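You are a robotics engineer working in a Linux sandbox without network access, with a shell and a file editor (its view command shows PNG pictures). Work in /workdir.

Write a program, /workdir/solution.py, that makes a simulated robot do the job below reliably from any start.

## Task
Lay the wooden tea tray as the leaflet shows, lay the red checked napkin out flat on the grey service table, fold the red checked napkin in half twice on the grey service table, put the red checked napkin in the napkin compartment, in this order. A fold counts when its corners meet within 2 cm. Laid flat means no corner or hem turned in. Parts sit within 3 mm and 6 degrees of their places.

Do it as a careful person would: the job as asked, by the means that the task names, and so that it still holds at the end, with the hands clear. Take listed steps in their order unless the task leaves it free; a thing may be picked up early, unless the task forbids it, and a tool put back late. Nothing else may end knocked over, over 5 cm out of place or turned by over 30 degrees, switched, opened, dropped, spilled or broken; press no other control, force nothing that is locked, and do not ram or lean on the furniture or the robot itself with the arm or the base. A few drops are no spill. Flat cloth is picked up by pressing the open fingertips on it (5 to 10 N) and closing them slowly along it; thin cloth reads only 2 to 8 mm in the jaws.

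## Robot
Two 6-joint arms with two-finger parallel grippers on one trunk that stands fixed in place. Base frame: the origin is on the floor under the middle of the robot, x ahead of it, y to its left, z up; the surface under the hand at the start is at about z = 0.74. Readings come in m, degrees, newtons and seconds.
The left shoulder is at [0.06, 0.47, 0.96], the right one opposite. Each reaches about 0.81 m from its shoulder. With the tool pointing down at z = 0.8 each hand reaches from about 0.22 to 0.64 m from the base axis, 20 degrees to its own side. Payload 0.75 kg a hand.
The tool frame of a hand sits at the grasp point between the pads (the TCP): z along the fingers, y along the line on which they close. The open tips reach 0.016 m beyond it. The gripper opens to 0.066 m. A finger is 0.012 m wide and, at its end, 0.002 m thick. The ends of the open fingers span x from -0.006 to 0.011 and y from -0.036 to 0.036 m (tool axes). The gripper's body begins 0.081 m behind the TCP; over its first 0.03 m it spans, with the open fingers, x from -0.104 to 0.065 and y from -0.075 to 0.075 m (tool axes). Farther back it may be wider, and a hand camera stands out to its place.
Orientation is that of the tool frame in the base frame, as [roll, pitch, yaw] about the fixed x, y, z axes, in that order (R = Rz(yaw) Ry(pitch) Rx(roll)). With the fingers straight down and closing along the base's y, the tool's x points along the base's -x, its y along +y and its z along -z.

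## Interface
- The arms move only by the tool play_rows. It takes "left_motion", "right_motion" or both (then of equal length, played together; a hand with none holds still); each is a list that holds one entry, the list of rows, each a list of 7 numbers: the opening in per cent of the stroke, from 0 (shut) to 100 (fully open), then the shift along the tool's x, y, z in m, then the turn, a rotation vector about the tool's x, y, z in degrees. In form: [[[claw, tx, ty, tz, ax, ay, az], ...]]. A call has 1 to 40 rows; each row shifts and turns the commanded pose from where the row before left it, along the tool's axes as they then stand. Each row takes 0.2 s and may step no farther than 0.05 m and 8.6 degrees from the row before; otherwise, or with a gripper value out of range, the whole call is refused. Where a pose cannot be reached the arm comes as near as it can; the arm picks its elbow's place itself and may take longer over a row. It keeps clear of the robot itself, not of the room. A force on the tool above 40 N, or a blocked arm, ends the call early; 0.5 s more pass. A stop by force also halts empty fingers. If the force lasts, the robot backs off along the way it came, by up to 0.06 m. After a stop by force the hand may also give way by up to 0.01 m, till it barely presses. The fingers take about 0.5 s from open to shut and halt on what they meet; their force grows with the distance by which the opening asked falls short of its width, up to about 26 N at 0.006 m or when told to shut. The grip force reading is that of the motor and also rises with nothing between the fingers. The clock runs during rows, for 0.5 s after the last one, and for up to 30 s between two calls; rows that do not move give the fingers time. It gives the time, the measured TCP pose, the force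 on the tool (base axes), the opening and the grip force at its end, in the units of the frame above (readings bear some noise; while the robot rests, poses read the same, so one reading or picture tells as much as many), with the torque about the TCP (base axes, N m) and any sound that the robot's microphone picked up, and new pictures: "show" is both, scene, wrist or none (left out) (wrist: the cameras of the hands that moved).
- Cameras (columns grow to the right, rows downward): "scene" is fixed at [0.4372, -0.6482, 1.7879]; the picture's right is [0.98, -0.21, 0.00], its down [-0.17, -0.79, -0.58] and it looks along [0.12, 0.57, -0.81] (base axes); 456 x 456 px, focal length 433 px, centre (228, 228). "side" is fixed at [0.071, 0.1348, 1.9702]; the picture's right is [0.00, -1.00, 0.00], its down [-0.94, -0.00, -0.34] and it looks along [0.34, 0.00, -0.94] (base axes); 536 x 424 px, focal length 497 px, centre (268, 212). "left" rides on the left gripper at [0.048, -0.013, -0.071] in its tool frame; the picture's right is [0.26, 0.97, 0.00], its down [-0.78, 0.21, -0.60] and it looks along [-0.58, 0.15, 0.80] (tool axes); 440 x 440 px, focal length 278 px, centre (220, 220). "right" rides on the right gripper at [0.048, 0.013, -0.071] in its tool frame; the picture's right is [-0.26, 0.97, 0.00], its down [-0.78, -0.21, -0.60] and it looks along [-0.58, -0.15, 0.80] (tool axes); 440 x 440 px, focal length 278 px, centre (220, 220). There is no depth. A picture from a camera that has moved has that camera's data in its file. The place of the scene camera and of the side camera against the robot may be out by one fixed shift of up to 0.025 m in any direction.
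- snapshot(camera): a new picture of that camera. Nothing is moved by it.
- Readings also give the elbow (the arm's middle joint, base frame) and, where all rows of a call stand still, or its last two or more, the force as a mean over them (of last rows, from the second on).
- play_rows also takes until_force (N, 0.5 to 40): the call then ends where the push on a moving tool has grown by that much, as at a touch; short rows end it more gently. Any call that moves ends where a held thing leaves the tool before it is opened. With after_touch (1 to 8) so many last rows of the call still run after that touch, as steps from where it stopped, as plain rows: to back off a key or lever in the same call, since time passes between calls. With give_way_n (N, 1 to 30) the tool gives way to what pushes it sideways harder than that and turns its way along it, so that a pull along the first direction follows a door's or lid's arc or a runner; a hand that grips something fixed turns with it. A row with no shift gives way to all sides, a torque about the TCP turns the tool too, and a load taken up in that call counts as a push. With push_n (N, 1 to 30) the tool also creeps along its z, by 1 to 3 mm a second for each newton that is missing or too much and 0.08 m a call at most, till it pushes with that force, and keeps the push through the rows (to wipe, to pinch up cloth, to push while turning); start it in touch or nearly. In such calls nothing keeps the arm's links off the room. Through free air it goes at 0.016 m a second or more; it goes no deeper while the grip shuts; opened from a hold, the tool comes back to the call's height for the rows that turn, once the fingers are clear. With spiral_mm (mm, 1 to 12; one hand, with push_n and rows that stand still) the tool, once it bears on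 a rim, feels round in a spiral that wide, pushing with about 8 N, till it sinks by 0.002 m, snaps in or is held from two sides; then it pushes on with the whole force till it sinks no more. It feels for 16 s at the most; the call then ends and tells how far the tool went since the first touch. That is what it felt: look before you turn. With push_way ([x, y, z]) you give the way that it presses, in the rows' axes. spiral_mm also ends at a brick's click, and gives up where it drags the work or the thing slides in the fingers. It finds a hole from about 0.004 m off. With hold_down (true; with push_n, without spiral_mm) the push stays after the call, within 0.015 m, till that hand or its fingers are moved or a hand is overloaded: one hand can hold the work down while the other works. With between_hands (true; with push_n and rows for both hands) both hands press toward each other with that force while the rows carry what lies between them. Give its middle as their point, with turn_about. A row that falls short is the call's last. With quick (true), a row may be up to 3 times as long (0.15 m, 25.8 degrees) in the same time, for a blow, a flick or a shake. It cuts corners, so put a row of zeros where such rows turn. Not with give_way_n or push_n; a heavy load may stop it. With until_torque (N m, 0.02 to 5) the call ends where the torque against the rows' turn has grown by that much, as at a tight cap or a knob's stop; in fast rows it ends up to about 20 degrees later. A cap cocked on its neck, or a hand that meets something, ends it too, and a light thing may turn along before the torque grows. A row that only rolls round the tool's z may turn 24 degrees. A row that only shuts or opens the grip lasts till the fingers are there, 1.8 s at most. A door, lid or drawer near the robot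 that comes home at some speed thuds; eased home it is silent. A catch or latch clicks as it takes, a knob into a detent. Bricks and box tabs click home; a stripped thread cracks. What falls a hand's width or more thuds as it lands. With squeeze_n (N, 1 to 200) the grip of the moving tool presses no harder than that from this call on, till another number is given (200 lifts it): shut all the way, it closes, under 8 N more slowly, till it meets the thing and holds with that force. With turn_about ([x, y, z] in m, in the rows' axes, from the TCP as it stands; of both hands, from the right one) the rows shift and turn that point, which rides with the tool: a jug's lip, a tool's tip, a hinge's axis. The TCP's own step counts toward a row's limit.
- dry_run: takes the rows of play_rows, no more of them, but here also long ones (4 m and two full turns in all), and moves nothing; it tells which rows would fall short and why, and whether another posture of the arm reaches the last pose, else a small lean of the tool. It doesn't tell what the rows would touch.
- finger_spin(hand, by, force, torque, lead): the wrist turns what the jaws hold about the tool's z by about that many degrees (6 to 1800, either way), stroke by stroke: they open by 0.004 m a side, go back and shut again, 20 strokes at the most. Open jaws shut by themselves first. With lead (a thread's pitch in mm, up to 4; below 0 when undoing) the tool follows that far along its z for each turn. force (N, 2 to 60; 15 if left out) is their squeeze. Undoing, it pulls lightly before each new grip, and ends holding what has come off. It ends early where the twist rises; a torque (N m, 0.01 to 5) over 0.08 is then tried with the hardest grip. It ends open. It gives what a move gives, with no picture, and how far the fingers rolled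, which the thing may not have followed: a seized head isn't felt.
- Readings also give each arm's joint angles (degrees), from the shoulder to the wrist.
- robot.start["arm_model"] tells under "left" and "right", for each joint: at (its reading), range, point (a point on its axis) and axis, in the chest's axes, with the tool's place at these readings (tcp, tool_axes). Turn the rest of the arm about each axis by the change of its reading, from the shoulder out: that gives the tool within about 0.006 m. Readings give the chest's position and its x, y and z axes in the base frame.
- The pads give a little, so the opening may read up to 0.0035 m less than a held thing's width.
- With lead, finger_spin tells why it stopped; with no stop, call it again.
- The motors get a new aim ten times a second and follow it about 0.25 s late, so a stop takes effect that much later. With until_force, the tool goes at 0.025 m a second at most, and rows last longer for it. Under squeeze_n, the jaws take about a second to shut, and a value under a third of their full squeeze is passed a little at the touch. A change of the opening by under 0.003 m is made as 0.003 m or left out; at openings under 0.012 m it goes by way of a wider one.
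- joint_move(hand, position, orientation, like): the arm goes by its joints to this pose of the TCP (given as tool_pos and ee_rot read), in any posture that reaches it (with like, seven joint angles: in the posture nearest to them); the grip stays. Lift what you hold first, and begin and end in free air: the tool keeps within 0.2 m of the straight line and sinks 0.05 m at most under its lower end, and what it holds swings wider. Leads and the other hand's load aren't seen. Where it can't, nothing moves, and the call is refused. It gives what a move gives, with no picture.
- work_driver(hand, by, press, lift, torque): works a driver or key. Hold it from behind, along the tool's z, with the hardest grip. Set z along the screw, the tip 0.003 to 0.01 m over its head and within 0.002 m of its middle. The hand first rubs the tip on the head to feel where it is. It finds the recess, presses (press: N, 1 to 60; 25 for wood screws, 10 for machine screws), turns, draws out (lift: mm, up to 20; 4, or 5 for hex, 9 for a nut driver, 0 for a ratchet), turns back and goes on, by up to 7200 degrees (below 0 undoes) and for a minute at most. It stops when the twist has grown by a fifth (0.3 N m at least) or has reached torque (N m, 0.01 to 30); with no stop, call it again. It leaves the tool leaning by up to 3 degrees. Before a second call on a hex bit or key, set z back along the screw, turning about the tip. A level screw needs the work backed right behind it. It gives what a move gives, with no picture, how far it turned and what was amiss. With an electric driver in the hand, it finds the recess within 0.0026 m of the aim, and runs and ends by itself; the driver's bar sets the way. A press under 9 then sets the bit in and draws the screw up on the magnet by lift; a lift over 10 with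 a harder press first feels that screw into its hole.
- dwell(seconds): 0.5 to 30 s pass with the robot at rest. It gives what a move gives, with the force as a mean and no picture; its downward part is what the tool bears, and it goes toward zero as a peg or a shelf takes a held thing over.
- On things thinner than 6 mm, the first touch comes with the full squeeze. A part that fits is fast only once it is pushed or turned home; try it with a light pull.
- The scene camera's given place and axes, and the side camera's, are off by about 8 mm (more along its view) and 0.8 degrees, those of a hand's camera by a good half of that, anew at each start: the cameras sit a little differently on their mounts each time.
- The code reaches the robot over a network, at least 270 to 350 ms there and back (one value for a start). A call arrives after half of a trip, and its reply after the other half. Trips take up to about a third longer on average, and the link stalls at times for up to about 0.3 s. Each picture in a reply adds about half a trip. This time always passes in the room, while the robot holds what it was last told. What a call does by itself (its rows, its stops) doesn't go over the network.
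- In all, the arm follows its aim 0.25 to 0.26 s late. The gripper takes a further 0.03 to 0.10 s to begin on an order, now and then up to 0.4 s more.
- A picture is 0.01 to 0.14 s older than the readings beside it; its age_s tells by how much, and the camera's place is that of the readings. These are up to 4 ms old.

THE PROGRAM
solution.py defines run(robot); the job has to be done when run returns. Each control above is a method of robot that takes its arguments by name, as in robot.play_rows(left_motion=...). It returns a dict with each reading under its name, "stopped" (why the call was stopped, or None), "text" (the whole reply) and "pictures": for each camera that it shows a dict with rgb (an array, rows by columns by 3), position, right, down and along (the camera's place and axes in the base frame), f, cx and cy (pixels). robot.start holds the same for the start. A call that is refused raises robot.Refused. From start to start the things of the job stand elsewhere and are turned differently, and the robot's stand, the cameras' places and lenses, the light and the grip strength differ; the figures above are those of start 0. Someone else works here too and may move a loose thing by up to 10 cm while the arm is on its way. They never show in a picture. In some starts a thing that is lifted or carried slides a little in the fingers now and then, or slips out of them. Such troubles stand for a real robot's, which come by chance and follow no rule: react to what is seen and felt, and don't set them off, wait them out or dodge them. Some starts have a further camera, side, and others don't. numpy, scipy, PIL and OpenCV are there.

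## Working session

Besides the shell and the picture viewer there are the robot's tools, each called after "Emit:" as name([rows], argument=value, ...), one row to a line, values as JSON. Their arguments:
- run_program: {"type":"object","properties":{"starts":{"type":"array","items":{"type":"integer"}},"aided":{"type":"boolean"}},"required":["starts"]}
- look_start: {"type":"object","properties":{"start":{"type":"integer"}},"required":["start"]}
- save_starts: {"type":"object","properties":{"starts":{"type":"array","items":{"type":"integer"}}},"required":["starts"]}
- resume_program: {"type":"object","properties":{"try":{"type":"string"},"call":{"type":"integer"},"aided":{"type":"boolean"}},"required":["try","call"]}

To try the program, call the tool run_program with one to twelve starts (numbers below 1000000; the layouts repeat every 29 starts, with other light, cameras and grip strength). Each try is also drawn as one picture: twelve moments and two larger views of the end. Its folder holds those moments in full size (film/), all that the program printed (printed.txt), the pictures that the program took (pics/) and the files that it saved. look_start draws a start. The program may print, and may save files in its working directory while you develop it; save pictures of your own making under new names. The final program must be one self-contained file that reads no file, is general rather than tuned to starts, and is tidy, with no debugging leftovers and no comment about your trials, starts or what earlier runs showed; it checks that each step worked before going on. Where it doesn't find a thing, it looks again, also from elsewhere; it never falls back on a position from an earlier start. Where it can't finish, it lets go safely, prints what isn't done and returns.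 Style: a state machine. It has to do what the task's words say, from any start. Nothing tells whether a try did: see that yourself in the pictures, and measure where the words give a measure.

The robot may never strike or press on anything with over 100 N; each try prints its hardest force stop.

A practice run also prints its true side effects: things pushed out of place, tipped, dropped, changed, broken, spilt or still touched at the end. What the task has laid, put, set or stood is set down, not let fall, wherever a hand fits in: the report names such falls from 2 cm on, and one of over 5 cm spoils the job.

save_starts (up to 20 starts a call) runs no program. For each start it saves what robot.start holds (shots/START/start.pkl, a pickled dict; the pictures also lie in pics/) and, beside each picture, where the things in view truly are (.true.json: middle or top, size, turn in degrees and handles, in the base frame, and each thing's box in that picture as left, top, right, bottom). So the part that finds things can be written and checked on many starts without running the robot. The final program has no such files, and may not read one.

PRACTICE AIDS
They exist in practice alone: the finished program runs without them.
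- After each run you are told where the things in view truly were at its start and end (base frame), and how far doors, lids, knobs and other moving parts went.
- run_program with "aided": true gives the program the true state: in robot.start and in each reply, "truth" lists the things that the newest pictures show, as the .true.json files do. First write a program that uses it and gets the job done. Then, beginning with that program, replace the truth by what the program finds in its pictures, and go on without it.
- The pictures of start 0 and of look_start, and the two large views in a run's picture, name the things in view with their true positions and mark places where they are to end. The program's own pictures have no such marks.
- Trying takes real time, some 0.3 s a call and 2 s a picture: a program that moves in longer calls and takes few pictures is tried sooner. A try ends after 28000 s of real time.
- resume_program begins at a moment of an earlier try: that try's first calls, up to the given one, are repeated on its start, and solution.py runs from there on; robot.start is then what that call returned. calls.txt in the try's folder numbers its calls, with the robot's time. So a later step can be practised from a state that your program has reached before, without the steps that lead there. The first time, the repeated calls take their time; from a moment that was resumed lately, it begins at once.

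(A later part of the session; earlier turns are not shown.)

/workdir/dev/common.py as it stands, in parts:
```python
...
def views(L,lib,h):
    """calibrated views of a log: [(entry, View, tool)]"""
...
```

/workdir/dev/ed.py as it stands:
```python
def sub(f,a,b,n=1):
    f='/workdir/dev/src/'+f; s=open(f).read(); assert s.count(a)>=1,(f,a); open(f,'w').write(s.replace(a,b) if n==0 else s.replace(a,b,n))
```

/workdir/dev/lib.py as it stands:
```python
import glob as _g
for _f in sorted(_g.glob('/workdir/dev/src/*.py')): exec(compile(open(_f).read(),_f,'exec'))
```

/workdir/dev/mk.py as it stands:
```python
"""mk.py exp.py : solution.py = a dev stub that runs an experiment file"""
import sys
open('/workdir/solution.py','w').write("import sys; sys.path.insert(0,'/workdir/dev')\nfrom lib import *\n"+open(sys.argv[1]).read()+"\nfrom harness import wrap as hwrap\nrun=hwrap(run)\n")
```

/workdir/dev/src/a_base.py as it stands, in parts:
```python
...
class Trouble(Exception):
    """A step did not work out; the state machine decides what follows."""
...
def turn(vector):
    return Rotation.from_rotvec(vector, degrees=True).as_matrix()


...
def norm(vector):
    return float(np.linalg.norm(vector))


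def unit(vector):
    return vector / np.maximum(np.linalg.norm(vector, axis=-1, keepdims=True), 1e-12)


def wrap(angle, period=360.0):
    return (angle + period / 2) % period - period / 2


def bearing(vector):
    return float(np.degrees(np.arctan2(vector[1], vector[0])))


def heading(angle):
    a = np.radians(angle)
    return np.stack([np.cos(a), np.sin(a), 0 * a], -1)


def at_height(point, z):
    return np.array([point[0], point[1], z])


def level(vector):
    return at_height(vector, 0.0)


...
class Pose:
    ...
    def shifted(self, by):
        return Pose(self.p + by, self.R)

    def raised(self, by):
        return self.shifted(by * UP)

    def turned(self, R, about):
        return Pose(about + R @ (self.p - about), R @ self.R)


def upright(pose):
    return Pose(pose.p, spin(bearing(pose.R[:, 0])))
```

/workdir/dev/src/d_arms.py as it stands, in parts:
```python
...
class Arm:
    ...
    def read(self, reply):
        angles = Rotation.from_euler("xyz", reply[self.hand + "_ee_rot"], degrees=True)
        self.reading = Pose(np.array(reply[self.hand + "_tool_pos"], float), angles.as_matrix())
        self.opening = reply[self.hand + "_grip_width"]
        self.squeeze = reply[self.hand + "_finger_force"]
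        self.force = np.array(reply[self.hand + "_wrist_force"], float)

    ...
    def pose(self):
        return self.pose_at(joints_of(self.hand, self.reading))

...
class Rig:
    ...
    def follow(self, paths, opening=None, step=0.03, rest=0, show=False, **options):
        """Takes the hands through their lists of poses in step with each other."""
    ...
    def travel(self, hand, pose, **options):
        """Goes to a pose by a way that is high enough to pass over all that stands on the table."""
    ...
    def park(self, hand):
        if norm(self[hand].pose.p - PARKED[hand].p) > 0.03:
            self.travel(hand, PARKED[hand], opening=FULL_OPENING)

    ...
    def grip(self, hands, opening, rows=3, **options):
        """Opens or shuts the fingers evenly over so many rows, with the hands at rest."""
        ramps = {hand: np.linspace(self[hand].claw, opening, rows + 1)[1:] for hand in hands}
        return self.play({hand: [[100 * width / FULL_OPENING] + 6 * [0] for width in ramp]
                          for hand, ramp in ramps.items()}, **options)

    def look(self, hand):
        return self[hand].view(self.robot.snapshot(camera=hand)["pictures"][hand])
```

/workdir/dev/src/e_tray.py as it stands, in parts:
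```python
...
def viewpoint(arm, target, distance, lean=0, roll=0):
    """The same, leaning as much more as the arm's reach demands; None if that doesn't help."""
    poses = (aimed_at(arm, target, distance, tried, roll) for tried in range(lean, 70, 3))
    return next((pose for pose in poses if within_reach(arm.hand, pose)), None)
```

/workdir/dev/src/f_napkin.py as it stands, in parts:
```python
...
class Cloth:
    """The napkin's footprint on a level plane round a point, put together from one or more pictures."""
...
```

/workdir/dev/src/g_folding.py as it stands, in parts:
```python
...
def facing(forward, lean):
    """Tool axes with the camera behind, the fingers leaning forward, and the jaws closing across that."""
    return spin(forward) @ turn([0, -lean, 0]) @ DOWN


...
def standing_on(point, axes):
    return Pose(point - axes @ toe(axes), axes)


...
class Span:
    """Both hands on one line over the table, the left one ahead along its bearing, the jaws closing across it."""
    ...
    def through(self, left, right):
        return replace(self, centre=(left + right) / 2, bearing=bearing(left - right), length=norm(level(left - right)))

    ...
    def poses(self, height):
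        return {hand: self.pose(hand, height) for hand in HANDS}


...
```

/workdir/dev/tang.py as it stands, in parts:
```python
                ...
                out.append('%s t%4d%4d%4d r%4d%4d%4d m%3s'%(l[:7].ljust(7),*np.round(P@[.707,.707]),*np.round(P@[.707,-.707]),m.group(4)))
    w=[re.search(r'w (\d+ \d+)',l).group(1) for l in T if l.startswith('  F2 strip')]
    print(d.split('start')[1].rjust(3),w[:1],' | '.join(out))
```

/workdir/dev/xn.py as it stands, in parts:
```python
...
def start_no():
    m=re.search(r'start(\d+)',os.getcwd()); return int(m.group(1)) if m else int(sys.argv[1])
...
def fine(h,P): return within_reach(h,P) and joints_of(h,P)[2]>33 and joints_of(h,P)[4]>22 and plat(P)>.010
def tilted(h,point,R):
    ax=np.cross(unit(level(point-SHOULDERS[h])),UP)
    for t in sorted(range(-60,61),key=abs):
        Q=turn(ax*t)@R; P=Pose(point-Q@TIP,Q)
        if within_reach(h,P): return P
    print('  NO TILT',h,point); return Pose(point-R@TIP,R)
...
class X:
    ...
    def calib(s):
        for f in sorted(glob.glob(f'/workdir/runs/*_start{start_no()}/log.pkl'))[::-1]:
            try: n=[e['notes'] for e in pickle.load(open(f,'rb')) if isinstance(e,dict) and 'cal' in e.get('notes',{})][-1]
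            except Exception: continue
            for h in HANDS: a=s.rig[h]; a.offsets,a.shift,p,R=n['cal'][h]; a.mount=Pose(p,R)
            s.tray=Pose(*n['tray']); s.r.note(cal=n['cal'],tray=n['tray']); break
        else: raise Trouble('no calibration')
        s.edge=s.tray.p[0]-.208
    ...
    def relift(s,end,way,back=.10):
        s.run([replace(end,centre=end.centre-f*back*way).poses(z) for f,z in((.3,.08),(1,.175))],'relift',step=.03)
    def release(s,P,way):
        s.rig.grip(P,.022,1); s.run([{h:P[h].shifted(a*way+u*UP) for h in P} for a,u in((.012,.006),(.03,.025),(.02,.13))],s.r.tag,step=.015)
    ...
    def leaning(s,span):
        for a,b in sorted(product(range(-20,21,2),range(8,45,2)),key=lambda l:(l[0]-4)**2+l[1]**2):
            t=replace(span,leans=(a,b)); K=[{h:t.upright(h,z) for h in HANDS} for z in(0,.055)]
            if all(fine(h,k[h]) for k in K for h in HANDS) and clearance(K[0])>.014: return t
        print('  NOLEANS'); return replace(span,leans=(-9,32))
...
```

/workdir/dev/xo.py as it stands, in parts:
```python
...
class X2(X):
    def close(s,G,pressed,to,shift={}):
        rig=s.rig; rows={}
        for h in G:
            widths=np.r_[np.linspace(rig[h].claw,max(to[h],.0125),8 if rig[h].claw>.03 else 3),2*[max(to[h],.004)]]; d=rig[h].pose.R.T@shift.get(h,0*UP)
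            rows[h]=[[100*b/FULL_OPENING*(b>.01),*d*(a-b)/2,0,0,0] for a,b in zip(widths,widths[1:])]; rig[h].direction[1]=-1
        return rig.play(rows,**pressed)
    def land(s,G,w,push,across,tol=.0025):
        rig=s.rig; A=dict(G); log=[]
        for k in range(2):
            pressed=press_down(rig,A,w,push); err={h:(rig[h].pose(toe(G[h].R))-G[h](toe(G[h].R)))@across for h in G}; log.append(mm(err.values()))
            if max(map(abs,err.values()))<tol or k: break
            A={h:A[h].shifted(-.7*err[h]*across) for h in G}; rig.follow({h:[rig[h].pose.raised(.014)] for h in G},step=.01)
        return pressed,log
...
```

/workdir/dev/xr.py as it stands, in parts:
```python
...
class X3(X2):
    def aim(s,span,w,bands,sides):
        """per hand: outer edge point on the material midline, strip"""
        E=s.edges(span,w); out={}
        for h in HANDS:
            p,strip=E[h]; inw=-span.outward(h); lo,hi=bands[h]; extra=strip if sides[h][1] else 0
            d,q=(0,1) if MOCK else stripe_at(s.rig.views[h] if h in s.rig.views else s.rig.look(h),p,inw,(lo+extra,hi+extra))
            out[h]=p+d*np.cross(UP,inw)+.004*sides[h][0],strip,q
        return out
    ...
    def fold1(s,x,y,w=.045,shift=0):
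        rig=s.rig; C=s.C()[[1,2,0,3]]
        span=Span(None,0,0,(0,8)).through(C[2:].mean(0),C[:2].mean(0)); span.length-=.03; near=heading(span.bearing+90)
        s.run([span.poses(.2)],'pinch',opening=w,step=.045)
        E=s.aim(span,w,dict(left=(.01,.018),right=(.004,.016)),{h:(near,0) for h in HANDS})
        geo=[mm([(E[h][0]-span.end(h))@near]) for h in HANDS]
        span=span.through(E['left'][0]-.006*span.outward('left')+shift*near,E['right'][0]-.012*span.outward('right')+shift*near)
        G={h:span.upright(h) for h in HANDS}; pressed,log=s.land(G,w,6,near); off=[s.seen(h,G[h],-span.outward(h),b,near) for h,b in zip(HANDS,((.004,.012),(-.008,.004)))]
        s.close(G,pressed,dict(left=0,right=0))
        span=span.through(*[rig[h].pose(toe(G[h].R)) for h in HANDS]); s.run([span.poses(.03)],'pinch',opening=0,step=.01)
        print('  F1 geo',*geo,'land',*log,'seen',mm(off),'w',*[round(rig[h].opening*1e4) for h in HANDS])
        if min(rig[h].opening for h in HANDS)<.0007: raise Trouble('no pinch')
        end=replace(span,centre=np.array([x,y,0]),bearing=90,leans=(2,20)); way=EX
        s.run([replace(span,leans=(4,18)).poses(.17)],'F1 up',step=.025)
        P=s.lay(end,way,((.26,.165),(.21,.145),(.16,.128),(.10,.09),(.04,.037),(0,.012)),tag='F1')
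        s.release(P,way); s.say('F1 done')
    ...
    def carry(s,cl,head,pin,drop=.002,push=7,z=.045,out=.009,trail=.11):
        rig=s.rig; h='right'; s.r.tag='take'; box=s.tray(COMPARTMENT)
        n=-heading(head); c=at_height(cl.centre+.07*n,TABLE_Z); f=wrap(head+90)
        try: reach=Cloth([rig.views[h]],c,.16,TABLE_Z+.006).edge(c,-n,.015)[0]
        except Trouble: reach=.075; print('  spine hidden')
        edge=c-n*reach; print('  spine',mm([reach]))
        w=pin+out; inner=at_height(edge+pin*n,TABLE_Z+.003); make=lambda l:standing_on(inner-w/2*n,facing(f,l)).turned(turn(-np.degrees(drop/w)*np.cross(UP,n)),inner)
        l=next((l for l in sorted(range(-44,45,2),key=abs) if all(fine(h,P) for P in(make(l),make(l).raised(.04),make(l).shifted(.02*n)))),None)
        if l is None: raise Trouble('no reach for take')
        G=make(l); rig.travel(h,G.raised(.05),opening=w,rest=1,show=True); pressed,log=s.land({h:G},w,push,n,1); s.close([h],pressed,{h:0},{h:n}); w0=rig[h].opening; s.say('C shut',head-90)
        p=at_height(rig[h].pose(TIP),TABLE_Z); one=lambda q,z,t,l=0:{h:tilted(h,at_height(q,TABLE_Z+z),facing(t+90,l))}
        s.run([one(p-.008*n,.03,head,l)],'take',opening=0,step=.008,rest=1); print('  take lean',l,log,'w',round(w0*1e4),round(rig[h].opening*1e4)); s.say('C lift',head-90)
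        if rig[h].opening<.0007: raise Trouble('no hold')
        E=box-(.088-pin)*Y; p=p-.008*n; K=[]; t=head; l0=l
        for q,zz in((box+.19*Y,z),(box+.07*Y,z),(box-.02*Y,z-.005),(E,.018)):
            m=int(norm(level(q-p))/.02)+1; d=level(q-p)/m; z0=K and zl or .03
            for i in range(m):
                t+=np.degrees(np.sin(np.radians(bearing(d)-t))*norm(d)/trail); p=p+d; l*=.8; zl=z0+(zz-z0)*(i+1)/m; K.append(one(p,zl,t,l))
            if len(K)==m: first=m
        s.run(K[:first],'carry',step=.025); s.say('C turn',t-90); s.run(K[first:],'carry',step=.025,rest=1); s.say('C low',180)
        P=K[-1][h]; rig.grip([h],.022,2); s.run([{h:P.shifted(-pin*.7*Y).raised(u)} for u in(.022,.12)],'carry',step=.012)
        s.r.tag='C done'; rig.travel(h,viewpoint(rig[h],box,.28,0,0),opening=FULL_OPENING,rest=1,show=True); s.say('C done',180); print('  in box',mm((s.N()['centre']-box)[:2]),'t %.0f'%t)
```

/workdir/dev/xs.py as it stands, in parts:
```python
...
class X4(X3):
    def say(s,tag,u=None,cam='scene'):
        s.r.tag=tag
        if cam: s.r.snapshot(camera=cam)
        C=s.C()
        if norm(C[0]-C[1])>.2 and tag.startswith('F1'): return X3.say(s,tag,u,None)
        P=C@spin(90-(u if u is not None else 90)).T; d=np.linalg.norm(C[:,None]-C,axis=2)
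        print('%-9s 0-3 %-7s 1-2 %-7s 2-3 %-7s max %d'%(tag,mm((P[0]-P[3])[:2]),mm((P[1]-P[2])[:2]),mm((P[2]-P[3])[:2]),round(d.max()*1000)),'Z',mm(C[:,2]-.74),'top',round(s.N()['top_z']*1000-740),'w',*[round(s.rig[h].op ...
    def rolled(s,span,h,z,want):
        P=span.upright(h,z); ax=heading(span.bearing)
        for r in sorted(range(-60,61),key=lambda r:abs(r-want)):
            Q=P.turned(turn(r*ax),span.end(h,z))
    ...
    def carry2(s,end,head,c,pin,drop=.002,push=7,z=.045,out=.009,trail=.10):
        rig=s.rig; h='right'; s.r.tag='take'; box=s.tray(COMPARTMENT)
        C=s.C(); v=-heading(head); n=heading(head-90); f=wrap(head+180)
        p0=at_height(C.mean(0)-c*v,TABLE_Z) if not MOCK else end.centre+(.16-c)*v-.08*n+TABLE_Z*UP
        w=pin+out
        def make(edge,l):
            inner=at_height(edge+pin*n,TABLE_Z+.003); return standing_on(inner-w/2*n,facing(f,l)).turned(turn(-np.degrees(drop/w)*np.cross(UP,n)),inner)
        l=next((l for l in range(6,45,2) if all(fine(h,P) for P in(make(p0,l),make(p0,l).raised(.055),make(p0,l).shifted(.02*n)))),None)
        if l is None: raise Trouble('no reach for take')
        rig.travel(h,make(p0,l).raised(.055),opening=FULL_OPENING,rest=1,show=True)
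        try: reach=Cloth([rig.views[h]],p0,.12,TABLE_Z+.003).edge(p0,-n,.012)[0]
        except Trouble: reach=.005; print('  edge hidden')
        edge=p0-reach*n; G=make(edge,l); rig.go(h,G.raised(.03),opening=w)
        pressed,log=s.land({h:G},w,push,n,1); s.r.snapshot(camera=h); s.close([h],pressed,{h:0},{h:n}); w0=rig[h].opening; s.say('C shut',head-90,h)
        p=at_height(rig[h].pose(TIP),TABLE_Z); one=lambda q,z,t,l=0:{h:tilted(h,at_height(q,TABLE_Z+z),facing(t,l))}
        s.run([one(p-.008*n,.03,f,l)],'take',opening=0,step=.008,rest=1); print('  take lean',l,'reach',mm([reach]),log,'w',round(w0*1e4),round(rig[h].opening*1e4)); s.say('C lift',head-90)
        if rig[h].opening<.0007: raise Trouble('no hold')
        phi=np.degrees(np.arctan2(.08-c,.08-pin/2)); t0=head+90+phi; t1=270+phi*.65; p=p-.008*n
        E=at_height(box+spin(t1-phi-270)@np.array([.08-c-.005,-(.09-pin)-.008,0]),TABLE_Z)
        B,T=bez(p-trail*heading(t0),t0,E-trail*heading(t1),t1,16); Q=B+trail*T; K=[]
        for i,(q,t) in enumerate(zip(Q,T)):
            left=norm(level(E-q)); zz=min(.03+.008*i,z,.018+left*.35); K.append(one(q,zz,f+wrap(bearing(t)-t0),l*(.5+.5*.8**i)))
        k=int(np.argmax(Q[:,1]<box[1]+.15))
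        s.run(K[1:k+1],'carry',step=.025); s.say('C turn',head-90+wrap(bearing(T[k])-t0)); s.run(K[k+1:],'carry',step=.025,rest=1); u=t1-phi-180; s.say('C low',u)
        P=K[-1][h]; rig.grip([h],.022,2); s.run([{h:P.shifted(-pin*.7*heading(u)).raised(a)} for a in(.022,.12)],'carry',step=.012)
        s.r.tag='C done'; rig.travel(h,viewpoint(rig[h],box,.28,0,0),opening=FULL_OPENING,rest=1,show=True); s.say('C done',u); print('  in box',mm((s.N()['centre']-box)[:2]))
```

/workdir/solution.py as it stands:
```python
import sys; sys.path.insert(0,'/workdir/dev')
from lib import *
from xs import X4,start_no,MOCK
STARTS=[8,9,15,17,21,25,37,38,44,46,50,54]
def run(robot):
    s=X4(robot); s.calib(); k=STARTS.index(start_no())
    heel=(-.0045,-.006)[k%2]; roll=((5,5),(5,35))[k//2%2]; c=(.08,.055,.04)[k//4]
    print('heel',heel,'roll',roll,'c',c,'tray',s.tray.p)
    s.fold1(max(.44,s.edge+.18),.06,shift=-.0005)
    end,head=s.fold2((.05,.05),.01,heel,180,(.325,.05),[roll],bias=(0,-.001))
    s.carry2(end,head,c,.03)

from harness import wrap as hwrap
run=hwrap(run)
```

View /workdir/view/a.png

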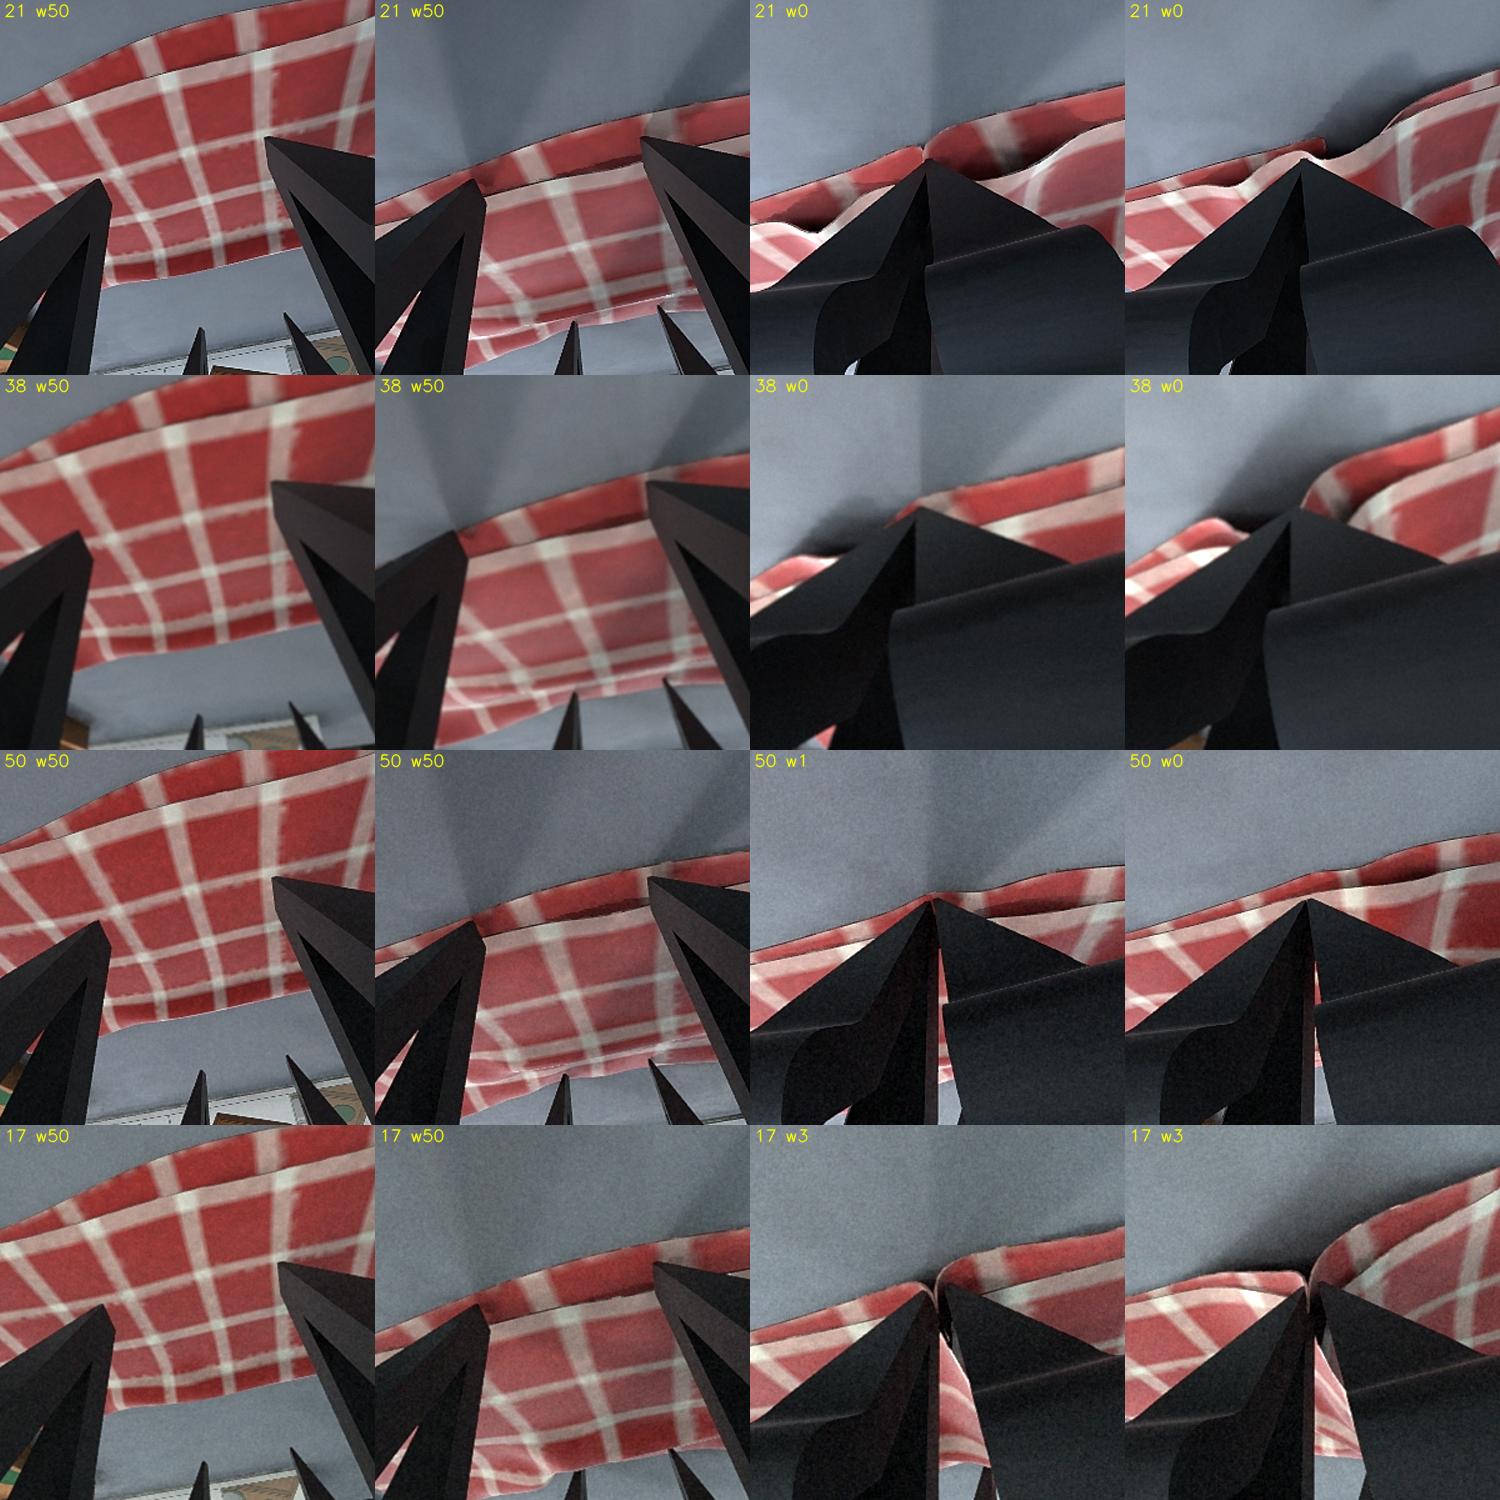

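```bash
cd /workdir/dev; cat > xu.py <<'E'
"""napkin experiments: touchdown, re-lift by the spine, low drag"""
from xs import *
PROF={'A':(((.215,.158),(.17,.138),(.13,.118),(.085,.08),(.035,.035),(0,.012)),.02),
      'B':(((.232,.156),(.19,.146),(.15,.132),(.11,.105),(.07,.07),(.035,.038),(0,.012)),.045),
      'C':(((.232,.156),(.19,.146),(.15,.132),(.11,.105),(.07,.07),(.035,.038),(0,.012)),.02)}
class X5(X4):
    def lay2(s,end,way,kind,roll,tag):
        prof,step=PROF[kind]; sg=np.sign(np.cross(heading(end.bearing),-UP)@-way); n=len(prof)
        K=[{h:s.rolled(replace(end,centre=end.centre-d*way),h,z,sg*r*min(1,.5+i/8)) for h,r in zip(HANDS,roll)} for i,(d,z) in enumerate(prof)]
        s.run([{h:K[0][h].raised(.012) for h in HANDS},K[0]],tag,step=.025,rest=2); s.say('hang',end.bearing)
        s.run(K[1:],tag,step=step,rest=1); P=K[-1]
        s.release(P,way); s.run([{'left':P['left'].shifted(np.array([0.03,.12,.2])),'right':viewpoint(s.rig['right'],at_height(end.centre-.09*way,TABLE_Z),.24,0,0)}],tag+' off',step=.045,opening=FULL_OPENING,rest=1,show=True)
        s.say(tag+' done',end.bearing,None)
    def pinch2(s,w,far,heel,push=6,bias=(0,0),slow=8):
        rig=s.rig; C=s.C() if not MOCK else np.array([[.295,.22,.74],[.295,-.10,.74],[.295,-.10,.74],[.295,.22,.74]])
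        A,B=C[[0,3]].mean(0),C[[1,2]].mean(0); n=unit(level(A-B)); e=np.cross(n,UP); mid=(A+B)/2
        span=s.leaning(Span(None,0,0,(0,20),(True,False)).through(mid+.15*e,mid+.0*e))
        s.run([{'left':span.pose('left',.16).shifted(np.array([.02,.08,0])),'right':span.pose('right',.16).shifted(np.array([0,-.06,0]))}],'pinch2',opening=w,step=.04)
        E=s.aim(span,w,dict(left=(.012,.026),right=(.011,.02)),dict(left=(n,0),right=(n,1))); strip=E['right'][1]
        span=s.leaning(span.through(E['left'][0]-far*e+bias[0]*n,E['right'][0]+(strip+heel)*e+bias[1]*n))
        G={h:span.upright(h) for h in HANDS}; pressed,log=s.land(G,w,push,n,.002); along=[(rig[h].pose(toe(G[h].R))-span.end(h))@e for h in HANDS]
        s.close(G,pressed,dict(left=0,right=0)); ws=[round(rig[h].opening*1e4) for h in HANDS]
        for k in range(2):
            empty=[h for h in HANDS if rig[h].opening<.0012]
            if not empty: break
            rig.follow({h:[G[h].raised(.02)] for h in empty},step=.01); rig.grip(empty,w+.006,2)
            pressed,_=s.land({h:G[h].shifted(.002*e) for h in empty},w+.006,push+2,n,1); s.close(empty,pressed,dict(left=0,right=0)); ws+=[round(rig[h].opening*1e4) for h in empty]
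        new=span.through(*[rig[h].pose(toe(G[h].R)) for h in HANDS]); sh=[(new.end(h)-span.end(h))@n for h in HANDS]; span=new
        s.run([span.poses(.03)],'pinch2',opening=0,step=.01)
        print('  F2 strip',mm([strip]),'along',mm(along),'shut',mm(sh),'w',*ws,'len',mm([span.length]))
        if min(rig[h].opening for h in HANDS)<.0007: raise Trouble('no pinch')
        return span
    def fold2(s,span,head,end_at,kind,roll,tension=0):
        way=heading(head); end=replace(span,centre=np.array([*end_at,0]),bearing=head-90,length=span.length+tension); top=end.centre-.225*way
        s.run([span.poses(.18)]+[replace(span,centre=span.centre+f*(level(top-span.centre)),bearing=span.bearing+f*(end.bearing-span.bearing),length=span.length+f*tension).poses(.18) for f in(.25,.5,.75)],'F2 up',step=.025)
        s.lay2(end,way,kind,roll,'F2'); return end
    def again(s,end,kind,roll,pin=.024,out=.009,push=6):
        rig=s.rig; v=heading(end.bearing-90); w=pin+out; s.r.tag='again'
        span=replace(end,centre=end.centre-.012*v,length=end.length-.012); s.run([span.poses(.13),span.poses(.06)],'again',opening=FULL_OPENING,rest=1,show=True); E=[]
        for h in HANDS:
            p=span.end(h)+.03*v
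            try: reach=Cloth([rig.views[h]],p,.1,TABLE_Z+.006).edge(p,-v,.008)[0]
            except Trouble: reach=.042; print('  hidden',h)
            E.append(p-reach*v+(pin-w/2)*v if not MOCK else span.end(h))
        span=span.through(*E); G={h:span.upright(h,.002).turned(turn(-np.degrees(.002/w)*np.cross(UP,v)),span.end(h)) for h in HANDS}
        s.run([{h:G[h].raised(.03) for h in HANDS}],'again',opening=w)
        pressed,log=s.land(G,w,push,v,1); s.close(G,pressed,dict(left=0,right=0),{h:v for h in HANDS})
        span=span.through(*[rig[h].pose(toe(G[h].R)) for h in HANDS]); s.run([replace(span,centre=span.centre-.006*v).poses(.03)],'again',opening=0,step=.01)
        print('  again at',*[mm([(e-end.centre)@v]) for e in E],'w',*[round(rig[h].opening*1e4) for h in HANDS])
        if min(rig[h].opening for h in HANDS)<.0007: raise Trouble('no pinch')
        new=replace(span,centre=end.centre,bearing=end.bearing); s.relift(new,-v); s.lay2(new,-v,kind,roll,'F3'); return new
    def carry(s,cl,head,pin,low,drop=.002,push=7,z=.045,out=.009,trail=.11,step=.025):
        rig=s.rig; h='right'; s.r.tag='take'; box=s.tray(COMPARTMENT)
        n=-heading(head); c=at_height(cl.centre+.07*n,TABLE_Z); f=wrap(head+90)
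        try: reach=Cloth([rig.views[h]],c,.16,TABLE_Z+.006).edge(c,-n,.015)[0]
        except Trouble: reach=.085; print('  spine hidden')
        edge=c-n*reach
        w=pin+out; inner=at_height(edge+pin*n,TABLE_Z+.003); make=lambda l:standing_on(inner-w/2*n,facing(f,l)).turned(turn(-np.degrees(drop/w)*np.cross(UP,n)),inner)
        l=next((l for l in sorted(range(-44,45,2),key=abs) if all(fine(h,P) for P in(make(l),make(l).raised(.04),make(l).shifted(.02*n)))),None)
        if l is None: raise Trouble('no reach for take')
        G=make(l); rig.travel(h,G.raised(.05),opening=w,rest=1); pressed,log=s.land({h:G},w,push,n,1); s.close([h],pressed,{h:0},{h:n}); w0=rig[h].opening
        p=at_height(rig[h].pose(TIP),TABLE_Z); one=lambda q,z,t,l=0:{h:tilted(h,at_height(q,TABLE_Z+z),facing(t+90,l))}
        s.run([one(p-.008*n,min(low,.03),head,l)],'take',opening=0,step=.008,rest=1); s.say('C lift',head-90)
        if rig[h].opening<.0007: raise Trouble('no hold')
        E=box-(.092-pin)*Y-.008*EX; p=p-.008*n; K=[]; t=head; zl=min(low,.03)
        for q,zz in((box+.2*Y-.008*EX,low),(box+.155*Y-.008*EX,z),(box+.07*Y-.008*EX,z),(box-.0*Y-.008*EX,min(z-.005,low+.012)),(E,.018)):
            m=int(norm(level(q-p))/.02)+1; d=level(q-p)/m; z0=zl
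            for i in range(m):
                t+=np.degrees(np.sin(np.radians(bearing(d)-t))*norm(d)/trail); p=p+d; l*=.8; zl=z0+(zz-z0)*(i+1)/m; K.append(one(p,zl,t,l))
            if len(K)==m: first=m; t1=t
        s.run(K[:first],'carry',step=step); s.say('C turn',t1-90); s.run(K[first:],'carry',step=step,rest=1)
        P=K[-1][h]; rig.grip([h],.022,2); s.run([{h:P.shifted(-pin*.7*Y).raised(u)} for u in(.022,.12)],'carry',step=.012)
        s.r.tag='C done'; rig.travel(h,viewpoint(rig[h],box,.28,0,0),opening=FULL_OPENING,rest=1,show=True); s.say('C done',180,None); print('  in box',mm((s.N()['centre']-box)[:2]),'t %.0f'%t)
E
cat > e3.py <<'E'
from xu import X5,start_no,MOCK
STARTS=[8,9,15,17,21,25,37,38,44,46,50,54]
def run(robot):
    s=X5(robot); s.calib(); k=STARTS.index(start_no())
    kind='BC'[k%2]; tension=(0,.005)[k//2%2]; low=(.015,.03,.015)[k//4]; tight=s.tray.p[0]<.41; roll=(5,25 if tight else 30)
    print(kind,'tension',tension,'low',low)
    s.fold1(max(.44,s.edge+.18),.06,shift=-.0005)
    end=s.fold2(s.pinch2(.05,.01,-.0035,bias=(0,-.001)),180,(.32 if tight else .335,.07),kind,roll,tension)
    end=s.again(end,kind,roll)
    s.rig.park('left'); s.rig.views['right']=s.rig.look('right')
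    s.carry(end,180,.034,low)
E
python3 mk.py e3.py; for s in 8 17 ; do python3 mock.py $s | tail -1; grep -v -e '^F' -e '^C' -e '^hang' /tmp/mock/out.txt; done
```

```text
calls 64 time 131.79999999999998
B tension 0 low 0.015
  F1 geo 4 4 land 2,3 -1,-3 seen 0,0 w 20 20
  F2 strip 16 along -2,-2 shut 1,-2 w 20 20 len 147
  ! again 5  []
  hidden right
  ! again 5  []
  again at -12 -12 w 20 20
  in box 115,386 t 268
calls 70 time 144.59999999999997
  F1 geo 4 4 land 3,2 0,0 seen 0,0 w 20 20
  F2 strip 16 along -5,-1 shut 2,-1 w 20 20 len 143
  ! again 6  []
  hidden right
  ! again 6  []
  again at -12 -12 w 20 20
  in box 42,357 t 268
```

```bash
cd /workdir/dev; python3 - <<'E'
from ed import sub
sub('/workdir/dev/xu.py',"span=replace(end,centre=end.centre-.012*v,length=end.length-.012);","span=replace(end,centre=end.centre-.012*v,length=end.length-.008,leans=(end.leans[0]+2,end.leans[1]+2));")
E
cat ed.py; python3 mk.py e3.py; for s in 8 17 ; do python3 mock.py $s | tail -1; grep -v -e '^F' -e '^C' -e '^hang' /tmp/mock/out.txt; done
```

```text
def sub(f,a,b,n=1):
    f='/workdir/dev/src/'+f; s=open(f).read(); assert s.count(a)>=1,(f,a); open(f,'w').write(s.replace(a,b) if n==0 else s.replace(a,b,n))
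calls 64 time 131.79999999999998
B tension 0 low 0.015
  F1 geo 4 4 land 2,3 -1,-3 seen 0,0 w 20 20
  F2 strip 16 along -2,-2 shut 1,-2 w 20 20 len 147
  ! again 5  []
  hidden right
  ! again 5  []
  again at -12 -12 w 20 20
  in box 115,386 t 268
calls 70 time 144.59999999999997
  F1 geo 4 4 land 3,2 0,0 seen 0,0 w 20 20
  F2 strip 16 along -5,-1 shut 2,-1 w 20 20 len 143
  ! again 6  []
  hidden right
  ! again 6  []
  again at -12 -12 w 20 20
  in box 42,357 t 268Traceback (most recent call last):
  File "<stdin>", line 2, in <module>
  File "/workdir/dev/ed.py", line 2, in sub
    f='/workdir/dev/src/'+f; s=open(f).read(); assert s.count(a)>=1,(f,a); open(f,'w').write(s.replace(a,b) if n==0 else s.replace(a,b,n))
                               ~~~~^^^
FileNotFoundError: [Errno 2] No such file or directory: '/workdir/dev/src//workdir/dev/xu.py'
```

```bash
cd /workdir/dev; cat > ed.py <<'E'
import os
def sub(f,a,b,n=1):
    f='/workdir/dev/src/'+f if os.path.exists('/workdir/dev/src/'+f) else '/workdir/dev/'+f; s=open(f).read(); assert s.count(a)>=1,(f,a); open(f,'w').write(s.replace(a,b) if n==0 else s.replace(a,b,n))
E
python3 - <<'E'
from ed import sub
sub('xu.py',"span=replace(end,centre=end.centre-.012*v,length=end.length-.012);","span=replace(end,centre=end.centre-.012*v,length=end.length-.008,leans=(end.leans[0]+2,end.leans[1]+2));")
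E
python3 mk.py e3.py; for s in 8 17 ; do python3 mock.py $s | tail -1; grep -v -e '^F' -e '^C' -e '^hang' /tmp/mock/out.txt; done
```

```text
calls 64 time 131.99999999999997
B tension 0 low 0.015
  F1 geo 4 4 land 2,3 -1,-3 seen 0,0 w 20 20
  F2 strip 16 along -2,-2 shut 1,-2 w 20 20 len 147
  hidden right
  again at -12 -12 w 20 20
  in box 115,386 t 268
calls 70 time 144.59999999999997
  F1 geo 4 4 land 3,2 0,0 seen 0,0 w 20 20
  F2 strip 16 along -5,-1 shut 2,-1 w 20 20 len 143
  hidden right
  again at -12 -12 w 20 20
  in box 42,357 t 268
```

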